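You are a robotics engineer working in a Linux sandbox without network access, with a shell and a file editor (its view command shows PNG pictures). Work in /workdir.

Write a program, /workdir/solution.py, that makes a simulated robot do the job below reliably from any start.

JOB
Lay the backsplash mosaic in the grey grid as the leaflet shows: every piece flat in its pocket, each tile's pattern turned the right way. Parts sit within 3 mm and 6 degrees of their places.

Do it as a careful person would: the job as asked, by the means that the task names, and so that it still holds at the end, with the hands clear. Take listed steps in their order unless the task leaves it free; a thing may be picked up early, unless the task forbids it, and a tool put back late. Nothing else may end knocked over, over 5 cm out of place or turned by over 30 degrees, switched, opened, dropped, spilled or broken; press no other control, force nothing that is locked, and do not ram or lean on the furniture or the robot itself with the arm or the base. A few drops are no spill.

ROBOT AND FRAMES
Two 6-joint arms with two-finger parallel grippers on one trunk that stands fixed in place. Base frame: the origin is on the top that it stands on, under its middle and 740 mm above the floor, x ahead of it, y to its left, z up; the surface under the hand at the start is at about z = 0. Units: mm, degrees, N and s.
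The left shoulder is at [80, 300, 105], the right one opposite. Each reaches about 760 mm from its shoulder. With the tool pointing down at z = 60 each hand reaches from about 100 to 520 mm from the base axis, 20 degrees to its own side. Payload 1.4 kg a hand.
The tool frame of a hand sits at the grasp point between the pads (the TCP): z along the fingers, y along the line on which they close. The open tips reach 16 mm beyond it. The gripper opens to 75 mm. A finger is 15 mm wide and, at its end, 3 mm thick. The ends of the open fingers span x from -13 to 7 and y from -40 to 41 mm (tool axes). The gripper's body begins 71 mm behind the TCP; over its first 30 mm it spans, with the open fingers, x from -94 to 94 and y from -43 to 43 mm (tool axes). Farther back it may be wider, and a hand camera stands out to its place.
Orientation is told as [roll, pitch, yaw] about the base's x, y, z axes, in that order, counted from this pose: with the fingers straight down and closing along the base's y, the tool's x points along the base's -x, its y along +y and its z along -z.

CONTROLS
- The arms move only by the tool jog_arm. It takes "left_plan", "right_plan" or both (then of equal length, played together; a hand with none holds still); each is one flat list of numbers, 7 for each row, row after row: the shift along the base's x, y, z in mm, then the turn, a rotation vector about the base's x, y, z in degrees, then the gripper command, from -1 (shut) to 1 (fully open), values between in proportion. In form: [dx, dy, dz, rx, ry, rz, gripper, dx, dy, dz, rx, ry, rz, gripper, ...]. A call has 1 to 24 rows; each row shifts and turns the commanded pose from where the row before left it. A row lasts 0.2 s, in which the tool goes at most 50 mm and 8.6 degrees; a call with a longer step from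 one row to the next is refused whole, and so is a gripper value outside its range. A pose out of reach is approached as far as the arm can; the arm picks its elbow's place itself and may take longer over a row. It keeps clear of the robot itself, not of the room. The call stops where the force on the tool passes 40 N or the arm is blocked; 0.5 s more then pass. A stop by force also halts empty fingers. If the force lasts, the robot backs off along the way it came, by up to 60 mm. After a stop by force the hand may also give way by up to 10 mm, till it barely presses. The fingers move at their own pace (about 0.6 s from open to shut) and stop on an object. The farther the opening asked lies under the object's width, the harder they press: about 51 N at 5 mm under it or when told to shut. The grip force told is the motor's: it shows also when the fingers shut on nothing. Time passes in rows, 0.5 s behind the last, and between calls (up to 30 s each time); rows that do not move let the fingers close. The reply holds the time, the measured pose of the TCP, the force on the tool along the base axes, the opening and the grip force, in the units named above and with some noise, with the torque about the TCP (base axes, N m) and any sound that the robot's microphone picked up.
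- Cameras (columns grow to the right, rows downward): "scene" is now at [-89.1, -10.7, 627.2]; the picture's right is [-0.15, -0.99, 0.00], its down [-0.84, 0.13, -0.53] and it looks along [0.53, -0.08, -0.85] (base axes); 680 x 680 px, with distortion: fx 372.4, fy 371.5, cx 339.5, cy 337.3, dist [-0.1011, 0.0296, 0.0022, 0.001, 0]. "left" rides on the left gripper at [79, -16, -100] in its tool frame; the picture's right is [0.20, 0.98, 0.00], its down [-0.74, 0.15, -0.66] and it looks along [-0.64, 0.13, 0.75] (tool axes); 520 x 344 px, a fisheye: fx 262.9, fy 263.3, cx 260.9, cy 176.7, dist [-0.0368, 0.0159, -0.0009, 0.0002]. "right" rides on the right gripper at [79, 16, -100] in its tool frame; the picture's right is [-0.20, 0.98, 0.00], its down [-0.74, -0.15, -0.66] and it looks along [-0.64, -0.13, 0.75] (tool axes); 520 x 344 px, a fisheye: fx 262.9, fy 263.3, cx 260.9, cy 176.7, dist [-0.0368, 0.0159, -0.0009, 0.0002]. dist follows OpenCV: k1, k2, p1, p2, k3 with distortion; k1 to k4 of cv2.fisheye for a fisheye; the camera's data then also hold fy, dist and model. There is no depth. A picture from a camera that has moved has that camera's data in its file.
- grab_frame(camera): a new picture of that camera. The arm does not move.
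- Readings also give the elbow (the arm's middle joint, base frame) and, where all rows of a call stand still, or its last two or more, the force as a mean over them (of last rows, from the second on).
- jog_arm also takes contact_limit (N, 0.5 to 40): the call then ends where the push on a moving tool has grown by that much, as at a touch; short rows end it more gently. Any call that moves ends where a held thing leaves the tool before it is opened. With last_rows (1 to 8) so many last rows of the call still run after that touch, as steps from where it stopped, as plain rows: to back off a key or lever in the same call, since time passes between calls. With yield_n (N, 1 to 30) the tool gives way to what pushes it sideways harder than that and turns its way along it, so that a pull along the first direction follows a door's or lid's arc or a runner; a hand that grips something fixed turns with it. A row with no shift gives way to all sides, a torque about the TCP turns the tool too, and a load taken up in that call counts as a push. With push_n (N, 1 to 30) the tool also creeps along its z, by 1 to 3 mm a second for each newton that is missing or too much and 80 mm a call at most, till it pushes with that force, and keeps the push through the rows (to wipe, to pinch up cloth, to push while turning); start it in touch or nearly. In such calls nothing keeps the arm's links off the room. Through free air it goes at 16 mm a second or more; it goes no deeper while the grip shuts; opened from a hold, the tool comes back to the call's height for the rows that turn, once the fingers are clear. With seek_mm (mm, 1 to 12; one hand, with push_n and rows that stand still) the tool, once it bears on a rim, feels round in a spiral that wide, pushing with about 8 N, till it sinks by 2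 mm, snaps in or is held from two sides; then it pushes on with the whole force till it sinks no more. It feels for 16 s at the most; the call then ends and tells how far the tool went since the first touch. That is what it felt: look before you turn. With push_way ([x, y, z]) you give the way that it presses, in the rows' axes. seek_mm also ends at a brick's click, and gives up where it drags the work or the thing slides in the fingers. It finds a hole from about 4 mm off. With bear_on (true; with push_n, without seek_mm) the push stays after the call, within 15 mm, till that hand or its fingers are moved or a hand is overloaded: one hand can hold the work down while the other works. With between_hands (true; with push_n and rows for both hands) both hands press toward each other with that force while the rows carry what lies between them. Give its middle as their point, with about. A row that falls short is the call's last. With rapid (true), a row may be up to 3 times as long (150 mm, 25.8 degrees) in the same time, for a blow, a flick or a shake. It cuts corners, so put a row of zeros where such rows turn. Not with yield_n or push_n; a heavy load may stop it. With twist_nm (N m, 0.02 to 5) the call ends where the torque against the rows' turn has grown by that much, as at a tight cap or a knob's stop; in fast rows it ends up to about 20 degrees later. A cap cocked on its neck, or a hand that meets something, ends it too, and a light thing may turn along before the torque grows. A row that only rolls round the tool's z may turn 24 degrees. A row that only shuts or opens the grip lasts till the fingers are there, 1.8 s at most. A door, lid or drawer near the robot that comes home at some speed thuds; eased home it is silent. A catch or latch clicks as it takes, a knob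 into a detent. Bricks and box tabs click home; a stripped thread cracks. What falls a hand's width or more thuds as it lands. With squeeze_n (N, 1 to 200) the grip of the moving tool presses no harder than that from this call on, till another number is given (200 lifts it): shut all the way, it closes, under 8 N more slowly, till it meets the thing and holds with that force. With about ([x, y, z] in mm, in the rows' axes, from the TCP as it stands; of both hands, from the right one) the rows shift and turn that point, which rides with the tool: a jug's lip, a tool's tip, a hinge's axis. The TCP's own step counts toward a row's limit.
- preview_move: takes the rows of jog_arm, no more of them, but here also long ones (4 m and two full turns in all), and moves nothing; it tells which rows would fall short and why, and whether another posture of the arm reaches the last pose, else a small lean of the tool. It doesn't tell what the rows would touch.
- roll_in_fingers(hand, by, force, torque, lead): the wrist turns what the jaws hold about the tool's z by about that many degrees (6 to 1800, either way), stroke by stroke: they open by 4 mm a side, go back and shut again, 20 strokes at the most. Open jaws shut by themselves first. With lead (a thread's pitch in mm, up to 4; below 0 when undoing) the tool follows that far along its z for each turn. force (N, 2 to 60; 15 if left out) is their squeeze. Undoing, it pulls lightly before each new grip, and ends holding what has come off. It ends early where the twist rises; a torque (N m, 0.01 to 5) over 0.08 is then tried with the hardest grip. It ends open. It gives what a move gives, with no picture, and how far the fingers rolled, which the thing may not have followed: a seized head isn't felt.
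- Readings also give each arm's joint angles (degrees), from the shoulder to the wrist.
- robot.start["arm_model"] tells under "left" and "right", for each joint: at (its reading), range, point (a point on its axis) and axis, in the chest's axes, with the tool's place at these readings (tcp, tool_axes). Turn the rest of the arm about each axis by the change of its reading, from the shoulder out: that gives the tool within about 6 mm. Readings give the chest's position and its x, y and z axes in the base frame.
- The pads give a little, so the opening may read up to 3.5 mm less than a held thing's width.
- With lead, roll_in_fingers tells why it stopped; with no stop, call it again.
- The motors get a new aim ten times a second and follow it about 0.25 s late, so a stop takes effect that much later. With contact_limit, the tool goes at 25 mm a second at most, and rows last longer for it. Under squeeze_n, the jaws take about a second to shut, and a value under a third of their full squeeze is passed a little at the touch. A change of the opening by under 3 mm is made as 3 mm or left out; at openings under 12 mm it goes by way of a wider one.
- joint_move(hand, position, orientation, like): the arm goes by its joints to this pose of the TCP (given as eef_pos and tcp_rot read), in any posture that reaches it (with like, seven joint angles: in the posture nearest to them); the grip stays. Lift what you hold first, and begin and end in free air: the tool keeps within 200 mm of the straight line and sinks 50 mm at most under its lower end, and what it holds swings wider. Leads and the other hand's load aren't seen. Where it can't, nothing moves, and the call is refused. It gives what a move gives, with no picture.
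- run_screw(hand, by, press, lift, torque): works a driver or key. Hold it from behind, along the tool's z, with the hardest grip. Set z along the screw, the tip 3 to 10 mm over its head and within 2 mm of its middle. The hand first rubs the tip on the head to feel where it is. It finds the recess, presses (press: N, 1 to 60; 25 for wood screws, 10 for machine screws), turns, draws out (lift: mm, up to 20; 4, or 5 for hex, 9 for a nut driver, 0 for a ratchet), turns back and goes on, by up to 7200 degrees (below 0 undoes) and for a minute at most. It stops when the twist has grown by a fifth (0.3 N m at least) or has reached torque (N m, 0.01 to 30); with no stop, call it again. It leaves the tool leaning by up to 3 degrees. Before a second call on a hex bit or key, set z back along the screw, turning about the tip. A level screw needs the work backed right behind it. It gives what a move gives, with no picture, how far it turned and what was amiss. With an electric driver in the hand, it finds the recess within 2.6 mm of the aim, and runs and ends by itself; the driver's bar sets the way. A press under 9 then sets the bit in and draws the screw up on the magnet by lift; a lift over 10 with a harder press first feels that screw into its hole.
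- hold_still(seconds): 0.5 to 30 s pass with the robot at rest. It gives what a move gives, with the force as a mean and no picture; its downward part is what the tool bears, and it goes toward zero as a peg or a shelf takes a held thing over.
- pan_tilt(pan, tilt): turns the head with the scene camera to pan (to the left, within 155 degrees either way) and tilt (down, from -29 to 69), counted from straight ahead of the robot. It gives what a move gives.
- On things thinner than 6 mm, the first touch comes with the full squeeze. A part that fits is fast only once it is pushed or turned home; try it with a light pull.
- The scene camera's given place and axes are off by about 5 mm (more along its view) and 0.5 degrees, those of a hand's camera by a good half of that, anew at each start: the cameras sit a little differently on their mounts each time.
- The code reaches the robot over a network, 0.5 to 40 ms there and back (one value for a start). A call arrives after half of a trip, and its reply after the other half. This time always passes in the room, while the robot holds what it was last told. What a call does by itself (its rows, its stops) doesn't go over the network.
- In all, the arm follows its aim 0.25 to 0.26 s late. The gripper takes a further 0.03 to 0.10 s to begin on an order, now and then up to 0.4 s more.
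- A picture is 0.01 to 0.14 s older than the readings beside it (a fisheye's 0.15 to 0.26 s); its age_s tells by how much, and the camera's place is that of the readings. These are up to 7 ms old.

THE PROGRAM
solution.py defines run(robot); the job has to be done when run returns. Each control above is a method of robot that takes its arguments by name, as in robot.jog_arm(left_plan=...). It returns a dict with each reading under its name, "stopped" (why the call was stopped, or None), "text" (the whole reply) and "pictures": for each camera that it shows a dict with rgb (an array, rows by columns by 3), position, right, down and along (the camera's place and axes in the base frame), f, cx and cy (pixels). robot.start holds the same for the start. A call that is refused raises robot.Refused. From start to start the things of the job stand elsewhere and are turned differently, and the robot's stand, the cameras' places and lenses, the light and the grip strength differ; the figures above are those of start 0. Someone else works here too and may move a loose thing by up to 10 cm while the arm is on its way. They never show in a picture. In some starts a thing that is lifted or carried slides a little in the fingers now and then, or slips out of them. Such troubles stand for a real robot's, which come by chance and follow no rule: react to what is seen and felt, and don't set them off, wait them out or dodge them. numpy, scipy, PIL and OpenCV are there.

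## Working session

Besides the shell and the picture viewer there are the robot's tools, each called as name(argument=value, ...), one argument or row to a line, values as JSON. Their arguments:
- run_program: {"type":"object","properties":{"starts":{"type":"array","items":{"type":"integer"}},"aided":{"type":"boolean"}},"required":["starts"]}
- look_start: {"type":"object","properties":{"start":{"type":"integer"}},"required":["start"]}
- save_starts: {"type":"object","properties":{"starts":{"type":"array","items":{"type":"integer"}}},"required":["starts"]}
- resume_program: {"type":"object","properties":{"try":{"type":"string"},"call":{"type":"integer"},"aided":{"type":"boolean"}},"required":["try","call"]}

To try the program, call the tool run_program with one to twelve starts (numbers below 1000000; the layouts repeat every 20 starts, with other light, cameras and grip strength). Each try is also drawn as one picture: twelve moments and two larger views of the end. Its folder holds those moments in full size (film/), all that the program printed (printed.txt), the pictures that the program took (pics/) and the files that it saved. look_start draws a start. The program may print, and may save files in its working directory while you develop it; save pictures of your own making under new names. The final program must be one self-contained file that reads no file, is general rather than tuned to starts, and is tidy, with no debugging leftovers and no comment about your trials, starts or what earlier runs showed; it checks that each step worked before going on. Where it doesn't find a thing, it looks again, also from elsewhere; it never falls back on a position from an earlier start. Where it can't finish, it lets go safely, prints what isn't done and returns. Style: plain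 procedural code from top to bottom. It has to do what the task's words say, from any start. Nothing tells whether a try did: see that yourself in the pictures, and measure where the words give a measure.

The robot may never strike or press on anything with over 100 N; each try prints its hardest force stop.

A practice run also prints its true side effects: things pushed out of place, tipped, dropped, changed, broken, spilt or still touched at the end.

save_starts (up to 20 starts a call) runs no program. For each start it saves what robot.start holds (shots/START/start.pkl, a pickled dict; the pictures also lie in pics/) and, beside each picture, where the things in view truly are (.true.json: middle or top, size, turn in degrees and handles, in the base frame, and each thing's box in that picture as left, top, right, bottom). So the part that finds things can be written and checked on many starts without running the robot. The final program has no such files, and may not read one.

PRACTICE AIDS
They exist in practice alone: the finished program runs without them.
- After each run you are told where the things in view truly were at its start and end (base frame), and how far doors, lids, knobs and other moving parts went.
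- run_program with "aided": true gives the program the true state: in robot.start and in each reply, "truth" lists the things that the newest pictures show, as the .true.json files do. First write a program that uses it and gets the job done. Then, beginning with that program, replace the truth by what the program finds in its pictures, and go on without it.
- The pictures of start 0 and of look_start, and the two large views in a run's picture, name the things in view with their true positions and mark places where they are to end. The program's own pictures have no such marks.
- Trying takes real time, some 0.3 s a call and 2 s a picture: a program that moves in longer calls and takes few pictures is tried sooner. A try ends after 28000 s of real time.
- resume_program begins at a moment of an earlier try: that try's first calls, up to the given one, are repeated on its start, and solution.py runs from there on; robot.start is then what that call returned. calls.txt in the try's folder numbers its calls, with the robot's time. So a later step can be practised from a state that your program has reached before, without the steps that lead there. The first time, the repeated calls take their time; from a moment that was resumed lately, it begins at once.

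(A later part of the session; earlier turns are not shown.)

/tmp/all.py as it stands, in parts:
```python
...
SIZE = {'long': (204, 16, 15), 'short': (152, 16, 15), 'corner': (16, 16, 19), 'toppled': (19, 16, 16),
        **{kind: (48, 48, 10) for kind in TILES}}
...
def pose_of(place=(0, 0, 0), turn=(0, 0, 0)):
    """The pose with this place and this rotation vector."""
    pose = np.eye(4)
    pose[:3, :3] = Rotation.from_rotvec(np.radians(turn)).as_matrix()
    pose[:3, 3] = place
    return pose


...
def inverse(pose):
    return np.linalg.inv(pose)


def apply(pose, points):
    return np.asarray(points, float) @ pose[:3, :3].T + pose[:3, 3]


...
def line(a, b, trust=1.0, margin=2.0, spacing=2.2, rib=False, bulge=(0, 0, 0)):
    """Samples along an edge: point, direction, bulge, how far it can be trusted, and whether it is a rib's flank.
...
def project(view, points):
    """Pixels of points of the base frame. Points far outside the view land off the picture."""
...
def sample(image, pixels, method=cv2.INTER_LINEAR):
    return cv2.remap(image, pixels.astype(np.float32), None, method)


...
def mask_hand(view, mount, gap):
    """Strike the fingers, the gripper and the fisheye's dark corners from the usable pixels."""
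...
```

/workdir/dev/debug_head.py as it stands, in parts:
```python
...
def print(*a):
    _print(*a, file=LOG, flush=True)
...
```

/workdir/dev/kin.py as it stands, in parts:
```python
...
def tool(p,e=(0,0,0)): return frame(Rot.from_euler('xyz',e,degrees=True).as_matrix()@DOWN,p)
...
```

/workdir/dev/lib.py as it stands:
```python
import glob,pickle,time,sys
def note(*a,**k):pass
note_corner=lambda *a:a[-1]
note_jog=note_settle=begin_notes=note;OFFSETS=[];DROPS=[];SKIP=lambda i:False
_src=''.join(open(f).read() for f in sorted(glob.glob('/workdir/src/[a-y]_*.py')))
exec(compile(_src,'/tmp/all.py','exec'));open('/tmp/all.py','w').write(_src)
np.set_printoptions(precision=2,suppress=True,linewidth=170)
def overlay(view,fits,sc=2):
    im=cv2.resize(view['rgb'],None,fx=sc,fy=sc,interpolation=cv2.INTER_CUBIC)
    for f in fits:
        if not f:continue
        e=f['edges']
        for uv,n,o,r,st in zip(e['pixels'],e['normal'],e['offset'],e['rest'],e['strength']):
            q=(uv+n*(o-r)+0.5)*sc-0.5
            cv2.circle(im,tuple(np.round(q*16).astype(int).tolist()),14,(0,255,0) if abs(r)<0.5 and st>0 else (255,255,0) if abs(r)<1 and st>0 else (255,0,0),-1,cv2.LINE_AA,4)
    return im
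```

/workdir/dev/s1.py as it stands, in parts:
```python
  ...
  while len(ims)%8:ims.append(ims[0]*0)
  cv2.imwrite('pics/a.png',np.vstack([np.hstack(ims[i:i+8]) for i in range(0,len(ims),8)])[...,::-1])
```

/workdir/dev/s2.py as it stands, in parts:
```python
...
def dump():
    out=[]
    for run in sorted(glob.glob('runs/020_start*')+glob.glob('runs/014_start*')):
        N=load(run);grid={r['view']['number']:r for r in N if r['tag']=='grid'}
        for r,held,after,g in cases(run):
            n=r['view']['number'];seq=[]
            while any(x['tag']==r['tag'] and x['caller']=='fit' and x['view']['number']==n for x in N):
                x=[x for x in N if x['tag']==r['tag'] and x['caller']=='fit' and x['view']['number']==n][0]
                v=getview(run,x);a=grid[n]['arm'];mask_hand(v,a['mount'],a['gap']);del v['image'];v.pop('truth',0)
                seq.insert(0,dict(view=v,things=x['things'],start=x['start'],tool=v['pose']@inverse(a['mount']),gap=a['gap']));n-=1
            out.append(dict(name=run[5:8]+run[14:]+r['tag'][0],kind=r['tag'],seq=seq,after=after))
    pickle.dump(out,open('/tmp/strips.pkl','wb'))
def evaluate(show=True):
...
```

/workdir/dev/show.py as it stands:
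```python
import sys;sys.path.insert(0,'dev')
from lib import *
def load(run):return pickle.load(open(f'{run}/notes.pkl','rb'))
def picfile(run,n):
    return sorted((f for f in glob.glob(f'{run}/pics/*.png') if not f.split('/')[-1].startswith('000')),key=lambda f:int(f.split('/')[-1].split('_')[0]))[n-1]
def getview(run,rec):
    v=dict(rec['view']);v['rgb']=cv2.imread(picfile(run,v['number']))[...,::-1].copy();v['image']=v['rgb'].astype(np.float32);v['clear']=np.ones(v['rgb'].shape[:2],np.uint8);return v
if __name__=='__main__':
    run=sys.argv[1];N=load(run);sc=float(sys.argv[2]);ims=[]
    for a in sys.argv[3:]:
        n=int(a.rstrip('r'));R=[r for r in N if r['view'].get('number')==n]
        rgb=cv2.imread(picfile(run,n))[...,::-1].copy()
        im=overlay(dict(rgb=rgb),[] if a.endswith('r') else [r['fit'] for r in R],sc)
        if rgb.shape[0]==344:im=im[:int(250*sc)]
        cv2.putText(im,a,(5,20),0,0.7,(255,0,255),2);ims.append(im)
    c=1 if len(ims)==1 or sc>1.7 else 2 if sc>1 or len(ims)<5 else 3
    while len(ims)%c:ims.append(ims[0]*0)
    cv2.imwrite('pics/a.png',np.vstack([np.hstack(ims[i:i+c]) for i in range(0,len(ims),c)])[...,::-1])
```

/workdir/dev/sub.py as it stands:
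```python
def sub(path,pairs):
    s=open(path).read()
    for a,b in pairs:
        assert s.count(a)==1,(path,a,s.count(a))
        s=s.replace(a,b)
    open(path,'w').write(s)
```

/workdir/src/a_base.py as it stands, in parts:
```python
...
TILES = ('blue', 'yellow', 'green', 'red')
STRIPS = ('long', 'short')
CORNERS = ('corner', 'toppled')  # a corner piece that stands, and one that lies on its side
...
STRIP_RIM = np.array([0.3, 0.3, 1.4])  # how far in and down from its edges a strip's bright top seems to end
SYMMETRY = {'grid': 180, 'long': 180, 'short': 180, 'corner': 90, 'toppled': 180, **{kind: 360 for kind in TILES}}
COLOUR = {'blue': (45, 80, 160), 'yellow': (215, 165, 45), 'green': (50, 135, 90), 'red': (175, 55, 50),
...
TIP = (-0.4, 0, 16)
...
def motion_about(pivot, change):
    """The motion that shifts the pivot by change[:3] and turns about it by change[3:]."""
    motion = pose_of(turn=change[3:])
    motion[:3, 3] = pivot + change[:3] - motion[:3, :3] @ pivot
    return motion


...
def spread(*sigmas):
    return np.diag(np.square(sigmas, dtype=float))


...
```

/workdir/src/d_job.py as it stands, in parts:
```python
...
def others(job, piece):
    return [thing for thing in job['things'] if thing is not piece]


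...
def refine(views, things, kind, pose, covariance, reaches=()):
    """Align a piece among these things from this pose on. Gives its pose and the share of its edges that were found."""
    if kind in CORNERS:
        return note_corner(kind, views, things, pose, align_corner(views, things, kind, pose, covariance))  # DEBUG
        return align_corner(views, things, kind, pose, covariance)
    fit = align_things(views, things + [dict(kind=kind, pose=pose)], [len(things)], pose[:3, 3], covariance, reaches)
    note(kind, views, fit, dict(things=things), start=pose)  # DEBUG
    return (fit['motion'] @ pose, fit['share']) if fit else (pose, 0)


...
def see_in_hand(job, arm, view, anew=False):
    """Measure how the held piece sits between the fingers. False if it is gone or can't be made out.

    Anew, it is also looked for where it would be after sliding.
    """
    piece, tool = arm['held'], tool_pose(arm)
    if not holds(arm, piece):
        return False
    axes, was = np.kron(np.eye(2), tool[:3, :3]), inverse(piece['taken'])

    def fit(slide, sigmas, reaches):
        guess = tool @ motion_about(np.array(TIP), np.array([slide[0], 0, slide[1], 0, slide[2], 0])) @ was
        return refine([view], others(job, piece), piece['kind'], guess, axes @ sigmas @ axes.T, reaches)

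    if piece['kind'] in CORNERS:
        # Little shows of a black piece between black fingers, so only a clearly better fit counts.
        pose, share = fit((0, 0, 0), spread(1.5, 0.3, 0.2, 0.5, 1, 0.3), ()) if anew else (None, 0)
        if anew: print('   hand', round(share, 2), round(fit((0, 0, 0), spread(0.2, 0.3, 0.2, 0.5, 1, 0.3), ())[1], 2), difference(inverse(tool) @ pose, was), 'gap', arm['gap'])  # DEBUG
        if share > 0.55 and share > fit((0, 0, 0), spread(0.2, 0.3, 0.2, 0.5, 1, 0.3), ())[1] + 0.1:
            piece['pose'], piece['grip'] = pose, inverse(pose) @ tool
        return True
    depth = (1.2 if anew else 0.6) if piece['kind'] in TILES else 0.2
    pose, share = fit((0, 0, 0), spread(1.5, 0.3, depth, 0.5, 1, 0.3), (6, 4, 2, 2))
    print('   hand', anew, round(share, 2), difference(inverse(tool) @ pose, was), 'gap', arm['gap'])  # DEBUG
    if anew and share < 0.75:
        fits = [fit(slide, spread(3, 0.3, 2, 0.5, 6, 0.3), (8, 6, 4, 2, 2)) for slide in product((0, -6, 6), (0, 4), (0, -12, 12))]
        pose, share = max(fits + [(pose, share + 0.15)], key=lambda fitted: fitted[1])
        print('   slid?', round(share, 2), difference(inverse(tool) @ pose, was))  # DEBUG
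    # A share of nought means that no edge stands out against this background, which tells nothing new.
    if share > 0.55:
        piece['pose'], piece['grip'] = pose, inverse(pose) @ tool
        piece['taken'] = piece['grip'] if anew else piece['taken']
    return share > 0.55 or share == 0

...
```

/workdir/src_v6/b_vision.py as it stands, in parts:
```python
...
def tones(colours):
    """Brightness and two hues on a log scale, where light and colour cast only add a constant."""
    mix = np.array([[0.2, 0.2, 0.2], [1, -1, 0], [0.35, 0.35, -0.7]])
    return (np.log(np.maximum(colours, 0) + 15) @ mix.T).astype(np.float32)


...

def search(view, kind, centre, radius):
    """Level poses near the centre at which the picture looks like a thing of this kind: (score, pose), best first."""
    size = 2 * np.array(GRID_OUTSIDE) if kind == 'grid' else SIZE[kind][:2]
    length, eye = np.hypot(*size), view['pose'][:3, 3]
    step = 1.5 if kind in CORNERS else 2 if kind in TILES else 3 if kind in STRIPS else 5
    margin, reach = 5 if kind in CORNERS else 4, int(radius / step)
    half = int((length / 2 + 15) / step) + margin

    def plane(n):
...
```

```bash
cd /workdir && export OMP_NUM_THREADS=1 && cat > dev/s4.py <<'EOF'
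import sys;sys.path.insert(0,'dev')
from s2 import *
ims=[]
for c in pickle.load(open('/tmp/strips.pkl','rb')):
    im=np.full((135,177,3),255,np.uint8);k=c['kind'];seq=c['seq'][-4:] if len(c['seq'])>6 else c['seq']
    grip=inverse(seq[0]['start'])@seq[0]['tool'];last=seq[-1]['tool']@inverse(grip)
    off=apply(inverse(last),c['after'][:3,3])[0]
    for s,col in zip((seq[0],seq[1],seq[-1]),((255,0,0),(0,160,0),(0,0,0))):
        pose=s['tool']@inverse(grip)@pose_of((off,0,0));v=s['view'];sg=np.sign(apply(inverse(pose),v['pose'][:3,3])[0])
        t=np.arange(-11,11,0.125);P=np.stack(np.broadcast_arrays(sg*(SIZE[k][0]/2+t[:,None]),np.arange(-4,4.1,1)[None],-13.5),-1)
        pr=sample(v['rgb'].astype(np.float32),project(v,apply(pose,P))).mean((1,2))
        cv2.polylines(im,[np.c_[np.arange(len(t)),134-pr/2].astype(np.int32)],False,col,1)
    cv2.line(im,(88,0),(88,135),(200,200,200));cv2.putText(im,c['name'],(2,130),0,0.4,(0,0,255),1);im[:,-1]=0;im[-1]=0;ims.append(im)
while len(ims)%8:ims.append(ims[0]*0)
cv2.imwrite('pics/a.png',np.vstack([np.hstack(ims[i:i+8]) for i in range(0,len(ims),8)])[...,::-1])
EOF
python3 dev/s4.py
```

```text
(no output)
```

View /workdir/pics/a.png

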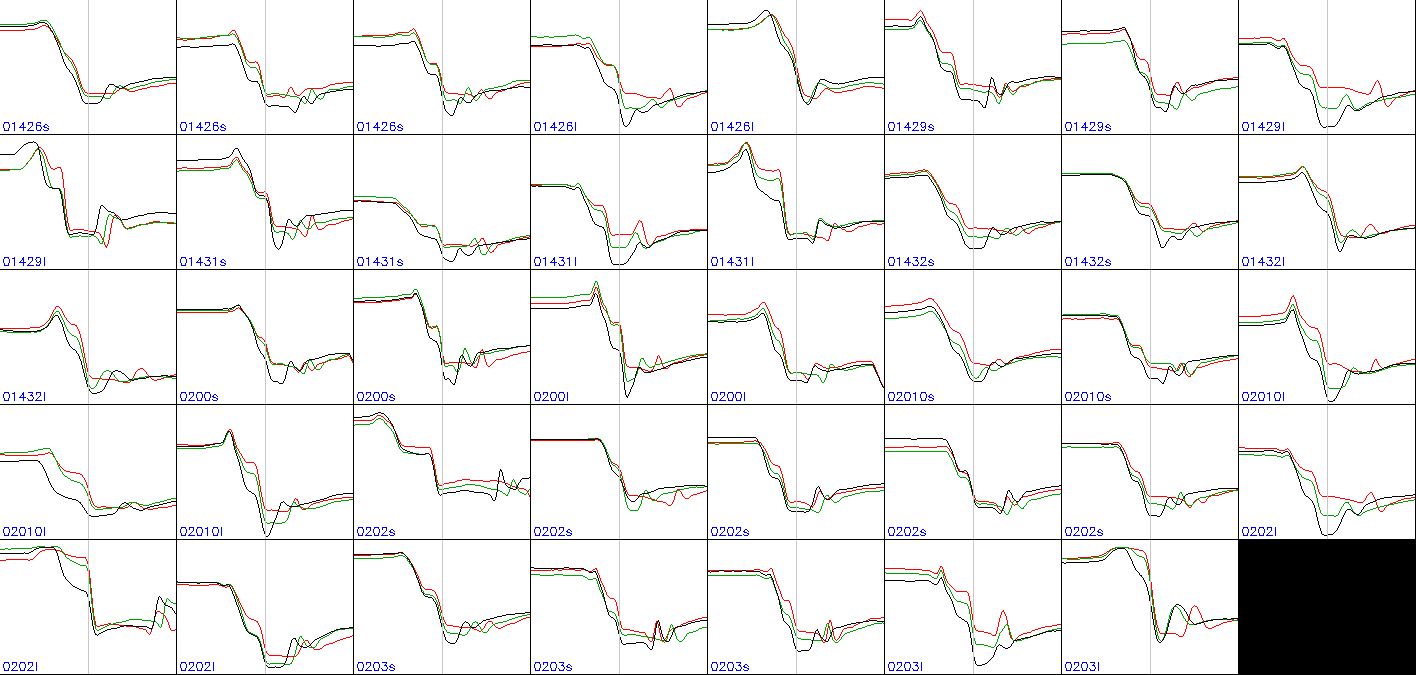

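```bash
cd /workdir && export OMP_NUM_THREADS=1 && cat > /tmp/e3.py <<'EOF'
import sys;sys.path.insert(0,'dev')
from sub import sub
sub('src/b_vision.py',[
('''def search(view, kind, centre, radius):''','''def slid_to_end(view, kind, pose):
    """A strip's pose slid along itself until its near end fits the picture.

    The brightness falls in two steps there: from the top to the end face, and from that to the dark grid.
    """
    side, slides, fit = np.sign(apply(inverse(pose), view['pose'][:3, 3])[0]), np.arange(-12, 12, 0.2), 0
    for z, weight in END_STEPS:
        rows = [[(side * (SIZE[kind][0] / 2 + slide - END_INSET), y, z) for slide in slides] for y in range(-4, 5, 2)]
        profile = tones(sample(view['image'], project(view, apply(pose, rows))))[..., 0].mean(0)
        fit = fit + weight * np.sqrt(np.maximum(-gaussian_filter1d(profile, 2, order=1), 0))
    return pose @ pose_of((side * slides[np.argmax(fit)], 0, 0))


def search(view, kind, centre, radius):'''),
])
sub('src/a_base.py',[("SYMMETRY = {","END_STEPS, END_INSET = ((-1.4, 1), (-13.5, 1.3)), 0.4\nSYMMETRY = {")])
sub('src/d_job.py',[
('''        guess = tool @ motion_about(np.array(TIP), np.array([slide[0], 0, slide[1], 0, slide[2], 0])) @ was
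        return refine([view], others(job, piece), piece['kind'], guess, axes @ sigmas @ axes.T, reaches)
''','''        guess = tool @ motion_about(np.array(TIP), np.array([slide[0], 0, slide[1], 0, slide[2], 0])) @ was
        guess = slid_to_end(view, kind, guess) if kind in STRIPS else guess
        pose, share = refine([view], others(job, piece), kind, guess, axes @ sigmas @ axes.T, reaches)
        return slid_to_end(view, kind, pose) if kind in STRIPS else pose, share
'''),
("    axes, was = np.kron(np.eye(2), tool[:3, :3]), inverse(piece['taken'])","    kind, axes, was = piece['kind'], np.kron(np.eye(2), tool[:3, :3]), inverse(piece['taken'])"),
("    if piece['kind'] in CORNERS:\n        # Little","    if kind in CORNERS:\n        # Little"),
("    depth = (1.2 if anew else 0.6) if piece['kind'] in TILES else 0.2","    depth = (1.2 if anew else 0.6) if kind in TILES else 0.2"),
])
EOF
python3 /tmp/e3.py; python3 dev/s2.py
```

```text
01426s +0.1 (1.8 -0.6 -3.4 p1.5) | 01426s -0.1 (0.5 0.0 -0.0 p-0.1) | 01426s +0.2 (0.6 -0.1 -0.0 p-0.2) | 01426l +1.4 (2.0 0.4 -2.5 p-4.3) | 01426l +0.9 (1.6 -0.6 0.0 p1.6) | 01429s -1.8 (0.2 0.1 0.0 p-0.6) | 01429s +0.5 (0.6 0.4 -0.0 p0.4) | 01429l -0.7 (-1.0 0.5 0.0 p0.8) | 01429l -2.0 (1.3 0.3 7.8 p8.4) | 01431s +1.1 (0.5 0.3 -0.0 p-0.1) | 01431s +0.2 (-1.4 0.5 0.0 p1.0) | 01431l -0.9 (1.1 0.2 0.0 p0.3) | 01431l +0.2 (1.4 -1.1 -5.3 p-0.3) | 01432s -1.0 (1.1 0.2 -0.0 p-0.1) | 01432s +1.1 (0.8 0.5 0.0 p0.9) | 01432l +1.3 (1.1 -0.1 -0.0 p0.1) | 01432l +0.9 (2.0 -0.3 2.7 p5.4) | 0200s +12.5 (12.2 -0.5 -3.2 p0.8) | 0200s +0.3 (0.7 0.1 -0.0 p0.5) | 0200l +0.9 (0.7 0.0 -0.0 p0.3) | 0200l +11.8 (12.5 -0.2 -0.5 p1.4) | 02010s +0.2 (1.8 -0.7 -3.4 p0.5) | 02010s -0.3 (0.3 0.1 -0.0 p0.7) | 02010l +0.3 (1.6 0.1 -0.1 p1.1) | 02010l +0.4 (2.4 0.1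 7.3 p6.6) | 02010l +0.2 (1.0 0.1 -0.0 p1.3) | 0202s -0.2 (-2.9 -0.0 0.3 p1.0) | 0202s +1.0 (2.6 -0.0 -0.1 p0.5) | 0202s -0.2 (1.5 0.7 -2.8 p3.2) | 0202s +0.4 (0.7 0.3 -0.6 p1.3) | 0202s -0.1 (0.3 0.2 -0.0 p0.7) | 0202l -0.7 (-0.8 0.6 0.1 p0.7) | 0202l +1.8 (2.1 0.2 8.2 p8.0) | 0202l +0.4 (-0.0 -0.5 -0.0 p0.0) | 0203s +0.2 (1.0 0.2 -0.1 p-0.4) | 0203s +0.6 (0.6 0.5 -1.8 p2.2) | 0203s +0.3 (0.1 0.3 -0.8 p2.2) | 0203l +0.4 (0.4 0.6 0.0 p1.8) | 0203l +1.0 (2.2 0.1 0.0 p1.4)
median 0.34  mad 0.52  >1.5: 5  >1: 11
```

```bash
cd /workdir && export OMP_NUM_THREADS=1 && cat > dev/s5.py <<'EOF'
import sys;sys.path.insert(0,'dev')
from s2 import *
def make(wt,wb,p,zt,zb,inset,blur=2):
    def slid_to_end(view, kind, pose):
        side, slides, fit = np.sign(apply(inverse(pose), view['pose'][:3, 3])[0]), np.arange(-12, 12, 0.2), 0
        for z, weight in ((zt,wt),(zb,wb)):
            pixels = project(view, apply(pose, [[(side * (SIZE[kind][0] / 2 + slide - inset), y, z) for slide in slides] for y in range(-4, 5, 2)]))
            profile = tones(sample(view['image'], pixels))[..., 0].mean(0)
            fit = fit + weight * (np.maximum(-gaussian_filter1d(profile, blur, order=1), 0)*(pixels[...,1].min(0)>5))**p
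        return pose @ pose_of((side * slides[np.argmax(fit)], 0, 0))
    lib.slid_to_end=slid_to_end
for a in ((1,1.3,0.5,-1.4,-13.5,0.4),(1,1.3,1,-1.4,-13.5,0.4),(1,1.3,0.5,-0.4,-13.5,0.2),(1,2,0.7,-0.4,-13.5,0.2),(0,1,1,-0.4,-13.5,0.2),(1,1,0.3,-0.4,-13.5,0.2)):
    print(a);make(*a);evaluate(a[1]==2)
EOF
python3 dev/s5.py
```

```text
(1, 1.3, 0.5, -1.4, -13.5, 0.4)
median 0.30  mad 0.50  >1.5: 3  >1: 9
(1, 1.3, 1, -1.4, -13.5, 0.4)
median 0.30  mad 0.48  >1.5: 3  >1: 9
(1, 1.3, 0.5, -0.4, -13.5, 0.2)
median 0.15  mad 0.45  >1.5: 4  >1: 10
(1, 2, 0.7, -0.4, -13.5, 0.2)
01426s -0.1 (1.6 -0.7 -3.4 p1.5) | 01426s -0.1 (0.5 0.0 -0.0 p-0.1) | 01426s +0.2 (0.6 -0.1 -0.0 p-0.2) | 01426l +1.4 (1.9 0.5 -3.5 p-4.6) | 01426l +0.6 (1.4 -0.6 0.0 p1.4) | 01429s -2.0 (0.0 0.1 0.0 p-0.6) | 01429s +0.5 (0.6 0.4 -0.0 p0.4) | 01429l -0.9 (-1.2 0.5 -0.0 p0.7) | 01429l -2.2 (1.0 0.2 7.2 p8.0) | 01431s +0.9 (0.3 0.3 -0.0 p-0.1) | 01431s +0.0 (-1.6 0.5 0.0 p1.0) | 01431l -1.1 (0.9 0.2 0.0 p0.4) | 01431l +0.0 (1.2 -1.1 -5.3 p-0.3) | 01432s -1.0 (1.1 0.2 -0.0 p-0.1) FAIL | 01432s +1.1 (0.8 0.5 0.0 p0.9) | 01432l +1.1 (0.8 -0.1 -0.0 p0.1) | 01432l +0.5 (1.5 -0.8 0.0 p2.5) | 0200s +0.6 (0.4 -0.0 -0.1 p1.4) | 0200s +0.3 (0.7 0.1 -0.0 p0.5) | 0200l +0.7 (0.5 0.0 -0.0 p0.3) | 0200l -0.3 (0.3 -0.2 -0.1 p1.7) | 02010s -0.0 (1.6 -0.7 -3.4 p0.5) | 02010s -0.3 (0.3 0.1 -0.0 p0.7) | 02010l +0.1 (1.4 0.1 -0.1 p1.1) | 02010l +0.3 (2.1 0.0 6.7 p6.3) | 02010l -0.0 (0.8 0.1 -0.0 p1.3) | 0202s -0.4 (-3.1 -0.0 0.4 p1.0) | 0202s +0.8 (2.4 -0.0 -0.1 p0.5) | 0202s -0.4 (1.3 0.7 -2.8 p3.2) | 0202s +0.1 (0.4 0.2 -0.2 p1.4) | 0202s -0.1 (0.3 0.3 -0.9 p1.6) | 0202l -0.7 (-0.8 0.6 0.1 p0.8) | 0202l +1.6 (1.8 0.1 7.5 p7.6) | 0202l +0.0 (-0.4 -0.5 0.1 p0.1) | 0203s +0.0 (0.8 0.2 -0.1 p-0.4) | 0203s +0.4 (0.4 0.5 -1.8 p2.2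) | 0203s +0.2 (-0.1 0.3 -0.8 p2.2) | 0203l +0.2 (0.2 0.6 0.0 p1.8) | 0203l +0.8 (2.0 0.1 0.0 p1.4)
median 0.09  mad 0.39  >1.5: 3  >1: 8
(0, 1, 1, -0.4, -13.5, 0.2)
median 0.09  mad 0.51  >1.5: 3  >1: 8
(1, 1, 0.3, -0.4, -13.5, 0.2)
median 0.20  mad 0.50  >1.5: 4  >1: 9
```

```bash
cd /workdir && export OMP_NUM_THREADS=1 && cat > /tmp/e4.py <<'EOF'
import sys;sys.path.insert(0,'dev')
from sub import sub
sub('src/b_vision.py',[
('''    for z, weight in END_STEPS:
        rows = [[(side * (SIZE[kind][0] / 2 + slide - END_INSET), y, z) for slide in slides] for y in range(-4, 5, 2)]
        profile = tones(sample(view['image'], project(view, apply(pose, rows))))[..., 0].mean(0)
        fit = fit + weight * np.sqrt(np.maximum(-gaussian_filter1d(profile, 2, order=1), 0))
''','''    for z, weight in ((-0.4, 1), (-13.5, 2)):
        rows = [[(side * (SIZE[kind][0] / 2 - 0.2 + slide), y, z) for slide in slides] for y in range(-4, 5, 2)]
        pixels = project(view, apply(pose, rows))
        fall = -gaussian_filter1d(tones(sample(view['image'], pixels))[..., 0].mean(0), 2, order=1)
        fit = fit + weight * np.maximum(fall, 0) ** 0.7 * (pixels[..., 1].min(0) > 5)
''')])
sub('src/a_base.py',[("END_STEPS, END_INSET = ((-1.4, 1), (-13.5, 1.3)), 0.4\n","")])
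sub('src/d_job.py',[
("    kind, axes, was = piece['kind'], np.kron(np.eye(2), tool[:3, :3]), inverse(piece['taken'])\n",
"""    kind, was, about_tips = piece['kind'], inverse(piece['taken']), np.eye(6)
    about_tips[:3, 3:] = np.radians(np.cross(np.eye(3), was[:3, 3] - TIP)).T
    axes = np.kron(np.eye(2), tool[:3, :3]) @ about_tips
"""),
("spread(3, 0.3, 2, 0.5, 6, 0.3)","spread(3, 0.3, 1.7 * depth, 0.5, 6, 0.3)"),
])
EOF
python3 /tmp/e4.py; python3 dev/s2.py; grep -n "def see_in_hand" -A45 src/d_job.py | head -5
```

```text
01426s -1.6 (0.2 0.9 3.5 p0.2) | 01426s -0.1 (0.5 0.0 -0.0 p-0.1) | 01426s +0.2 (0.6 -0.1 -0.1 p-0.4) | 01426l +0.5 (1.1 -0.2 1.1 p2.0) | 01426l +0.4 (1.2 -0.5 0.8 p1.1) | 01429s -2.0 (0.1 0.1 -0.1 p-0.5) | 01429s +0.4 (0.6 0.4 0.1 p0.3) | 01429l -1.0 (-1.3 0.5 0.3 p0.6) | 01429l -1.9 (0.7 -1.0 1.6 p2.2) | 01431s +0.9 (0.3 0.3 -0.1 p-0.1) | 01431s -0.0 (-1.7 0.5 0.3 p1.1) | 01431l -1.2 (0.8 0.2 0.3 p0.4) | 01431l -1.3 (0.4 -0.1 -0.3 p-0.4) | 01432s -0.7 (1.3 -0.1 -1.4 p2.0) | 01432s +1.0 (0.8 0.5 0.2 p0.8) | 01432l +1.1 (0.9 -0.0 -0.0 p0.0) | 01432l +0.3 (1.4 -0.5 2.0 p5.0) | 0200s +0.7 (0.6 0.0 0.2 p1.0) | 0200s +0.2 (0.6 0.1 0.0 p0.3) | 0200l +0.8 (0.6 0.1 -0.1 p-0.1) | 0200l -1.0 (0.0 0.7 4.9 p4.9) | 02010s -0.9 (0.8 0.4 3.0 p-3.8) | 02010s -0.4 (0.3 0.1 0.1 p0.6) | 02010l -0.1 (1.2 -0.0 0.6 p0.9) | 02010l +1.5 (2.9 -0.4 4.6 p7.3) FAIL | 02010l -0.3 (0.6 0.0 0.7 p1.1) | 0202s -0.6 (-3.2 -0.1 0.7 p0.9) | 0202s +0.8 (2.4 -0.1 0.0 p0.3) | 0202s -1.1 (0.8 0.1 0.1 p0.4) | 0202s +0.3 (0.6 0.4 -1.4 p0.8) | 0202s -0.4 (0.1 0.0 0.6 p2.7) | 0202l -0.9 (-1.0 0.5 0.5 p0.6) | 0202l +1.7 (1.6 0.2 6.2 p6.8) | 0202l -0.1 (-0.5 -0.5 -0.1 p-0.2) | 0203s +0.1 (0.9 0.2 -0.2 p-0.4) | 0203s +0.2 (0.3 0.2 -0.6 p3.3) | 0203s -0.1 (-0.3 0.1 0.6 p3.0) | 0203l +0.1 (0.2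 0.5 1.0 p1.4) | 0203l +0.6 (1.9 0.9 4.2 p5.2)
median -0.02  mad 0.67  >1.5: 5  >1: 11
525:def see_in_hand(job, arm, view, anew=False):
526-    """Measure how the held piece sits between the fingers. False if it is gone or can't be made out.
527-
528-    Anew, it is also looked for where it would be after sliding.
529-    """
```

```bash
cd /workdir && export OMP_NUM_THREADS=1 && cp src/d_job.py /tmp/d_job.keep && t(){ cp /tmp/d_job.keep src/d_job.py; python3 - "$@" <<'EOF'
import sys;sys.path.insert(0,'dev')
from sub import sub
a=sys.argv[1:];sub('src/d_job.py',list(zip(a[::2],a[1::2])))
EOF
python3 dev/s2.py | tail -${N:-1}; }; t "1.7 * depth" "2"; N=2 t "(0, -6, 6), (0, 4)," "(0,), (0,),"; t "(0, -6, 6), (0, 4)," "(0,), (0,)," "1.7 * depth" "1"; t "(0, -6, 6), (0, 4)," "(0,), (0,)," "(pose, share + 0.15)" "(pose, share + 0.25)";  cp /tmp/d_job.keep src/d_job.py; grep -h "slid?" runs/01[24]_start*/log.txt runs/020*/log.txt | sed 's/  */ /g' | wc -l;  grep -h -B1 "slid?" runs/01[24]_start*/log.txt runs/020*/log.txt | grep -A1 "gap 4" | sed 's/  */ /g' | grep -v "^--" | paste - - | cut -c1-170
```

```text
median -0.06  mad 0.41  >1.5: 4  >1: 8
01426s -0.9 (0.8 0.1 -0.1 p-0.3) | 01426s -0.1 (0.5 0.0 -0.0 p-0.1) | 01426s +0.2 (0.6 -0.1 -0.1 p-0.4) | 01426l +0.5 (1.1 -0.2 1.1 p2.0) | 01426l +0.4 (1.2 -0.5 0.8 p1.1) | 01429s -2.0 (0.1 0.1 -0.1 p-0.5) | 01429s +0.4 (0.6 0.4 0.1 p0.3) | 01429l -1.0 (-1.3 0.5 0.3 p0.6) | 01429l -1.9 (0.7 -1.0 1.6 p2.2) | 01431s +0.9 (0.3 0.3 -0.1 p-0.1) | 01431s -0.0 (-1.7 0.5 0.3 p1.1) | 01431l -1.2 (0.8 0.2 0.3 p0.4) | 01431l -1.3 (0.4 -0.1 -0.3 p-0.4) | 01432s -1.0 (1.1 0.2 -0.1 p-0.1) FAIL | 01432s +1.0 (0.8 0.5 0.2 p0.8) | 01432l +1.1 (0.9 -0.0 -0.0 p0.0) | 01432l +0.2 (1.3 -0.3 3.5 p5.4) | 0200s +0.7 (0.6 0.0 0.2 p1.0) | 0200s +0.2 (0.6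 0.1 0.0 p0.3) | 0200l +0.8 (0.6 0.1 -0.1 p-0.1) | 0200l -0.9 (-0.0 0.3 2.9 p3.4) | 02010s -0.6 (1.0 0.1 -0.1 p-0.3) | 02010s -0.4 (0.3 0.1 0.1 p0.6) | 02010l -0.1 (1.2 -0.0 0.6 p0.9) | 02010l +1.5 (2.9 -0.4 4.6 p7.3) FAIL | 02010l -0.3 (0.6 0.0 0.7 p1.1) | 0202s -0.6 (-3.2 -0.1 0.7 p0.9) | 0202s +0.8 (2.4 -0.1 0.0 p0.3) | 0202s -1.1 (0.8 0.1 0.1 p0.4) | 0202s -0.0 (0.3 0.2 -0.0 p-0.1) | 0202s -0.4 (0.1 0.0 0.6 p2.7) | 0202l -0.9 (-1.0 0.5 0.5 p0.6) | 0202l +1.7 (1.2 0.0 4.8 p5.4) | 0202l -0.1 (-0.5 -0.5 -0.1 p-0.2) | 0203s +0.1 (0.9 0.2 -0.2 p-0.4) | 0203s +0.0 (0.2 -0.0 0.7 p3.5) | 0203s -0.1 (-0.3 0.1 0.6 p3.0) | 0203l +0.1 (0.2 0.5 1.0 p1.4) | 0203l +0.8 (1.9 0.1 0.2 p0.3)
median -0.03  mad 0.57  >1.5: 4  >1: 10
median -0.02  mad 0.54  >1.5: 3  >1: 10
median -0.03  mad 0.57  >1.5: 4  >1: 10
18
```

```bash
cd /workdir && export OMP_NUM_THREADS=1 && cat > dev/s6.py <<'EOF'
import sys;sys.path.insert(0,'dev')
from show import *
true=[];
for run in sys.argv[1:]:
    N=load(run);G={};grid={r['view']['number']:r for r in N if r['tag']=='grid'}
    for r in N:
        if r['tag'] in STRIPS and r['fit'] and r['caller'] in('best_fit','put_on_ground'):G.setdefault(tuple(v['number'] for v in r['views']),[]).append(r)
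    for k,R in G.items():
        r=max(R,key=lambda r:r['fit']['share']);pose=r['fit']['motion']@r['start'];out=[]
        for v in r['views']:
            v=getview(run,dict(view=v));a=grid[v['number']]['arm'];mask_hand(v,a['mount'],a['gap'])
            along=np.linspace(-0.45,0.45,20)*SIZE[r['tag']][0]
            px=project(v,apply(pose,[[(x,y,0) for x in along] for y in(0,-24,24)]));T=tones(sample(v['image'],px));c=sample(v['clear'],px,cv2.INTER_NEAREST)>0
            out.append((np.median(T[0,c[0],0])-np.median(tones(v['image'])[v['clear']>0,0]),np.median(T[0,c[0],0])-np.median(T[1:,:,0][c[1:]])))
        m=np.mean(out,0);true.append(m)
        if m.min()<0.1:print(run,k,round(r['fit']['share'],2),pose[:3,3],np.array(out).T.round(2).tolist())
print(len(true),np.percentile(true,[10,20,50,90],axis=0))
EOF
python3 dev/s6.py runs/020_start* runs/014_start*; grep -h -B1 "SEAT \(blue\|red\|green\|yellow\)" runs/020*/log.txt runs/014*/log.txt runs/012*/log.txt| grep SEAT | sed 's/\[ */[/g' | python3 -c "
import sys,re,numpy as np
v=[]
for l in sys.stdin:
    p=float(l.split()[2]);z=np.abs(np.array(re.findall(r'\[([^\]]*)\]',l)[1].split(),float)).max()
    if p<6:v.append((round(z,1),p))
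v.sort();print(len(v),v[-28:])"
```

```text
runs/020_start2 (202, 203, 204) 0.97 [ 253.2  -104.04   31.18] [[0.1899999976158142, 0.05999999865889549, 0.019999999552965164], [0.41999998688697815, 0.11999999731779099, 0.12999999523162842]]
runs/020_start3 (153,) 0.41 [ 186.88 -166.62   31.01] [[-0.14000000059604645], [-0.11999999731779099]]
runs/020_start3 (154, 155, 156) 0.78 [179.27 -68.93  26.93] [[-0.019999999552965164, -0.05999999865889549, -0.18000000715255737], [0.14000000059604645, -0.029999999329447746, -0.07000000029802322]]
runs/020_start3 (159, 160, 161) 0.98 [ 184.79 -141.31   14.78] [[-0.009999999776482582, -0.11999999731779099, -0.23999999463558197], [-0.009999999776482582, -0.09000000357627869, -0.15000000596046448]]
runs/020_start3 (164, 165, 166) 0.65 [ 184.19 -145.47   25.25] [[-0.05000000074505806, -0.03999999910593033, -0.10000000149011612], [0.15000000596046448, 0.029999999329447746, -0.07999999821186066]]
runs/020_start3 (170, 171, 172) 0.76 [ 184.84 -147.52   24.18] [[-0.15000000596046448, -0.17000000178813934, -0.15000000596046448], [-0.14000000059604645, -0.17000000178813934, -0.17000000178813934]]
runs/020_start3 (176, 177, 178) 0.8 [ 184.32 -147.17   25.04] [[-0.07999999821186066, -0.12999999523162842, -0.14000000059604645], [-0.07999999821186066, -0.14000000059604645, -0.18000000715255737]]
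runs/020_start3 (182, 183, 184) 0.78 [ 182.51 -146.72   32.25] [[-0.15000000596046448, -0.05999999865889549, -0.10999999940395355], [-0.0, -0.019999999552965164, -0.009999999776482582]]
runs/020_start3 (187, 188) 0.9 [ 180.62 -145.06   26.03] [[-0.07000000029802322, -0.009999999776482582], [0.019999999552965164, 0.05999999865889549]]
81 [[0.09 0.2 ]
 [0.16 0.24]
 [0.21 0.29]
 [0.29 0.38]]
197 [(np.float64(0.6), 0.31), (np.float64(0.6), 0.37), (np.float64(0.6), 0.4), (np.float64(0.6), 0.45), (np.float64(0.6), 0.53), (np.float64(0.7), 0.15), (np.float64(0.7), 0.15), (np.float64(0.7), 0.39), (np.float64(0.7), 0.42), (np.float64(0.7), 0.51), (np.float64(0.8), 0.27), (np.float64(0.8), 0.39), (np.float64(0.8), 0.47), (np.float64(0.8), 0.68), (np.float64(0.9), 0.14), (np.float64(0.9), 0.3), (np.float64(0.9), 0.35), (np.float64(0.9), 0.56), (np.float64(1.2), 0.49), (np.float64(1.2), 0.58), (np.float64(1.5), 0.7), (np.float64(1.5), 0.87), (np.float64(1.7), 1.1), (np.float64(1.9), 0.33), (np.float64(1.9), 0.58), (np.float64(2.0), 0.73), (np.float64(2.0), 0.89), (np.float64(2.1), 0.65)]
```

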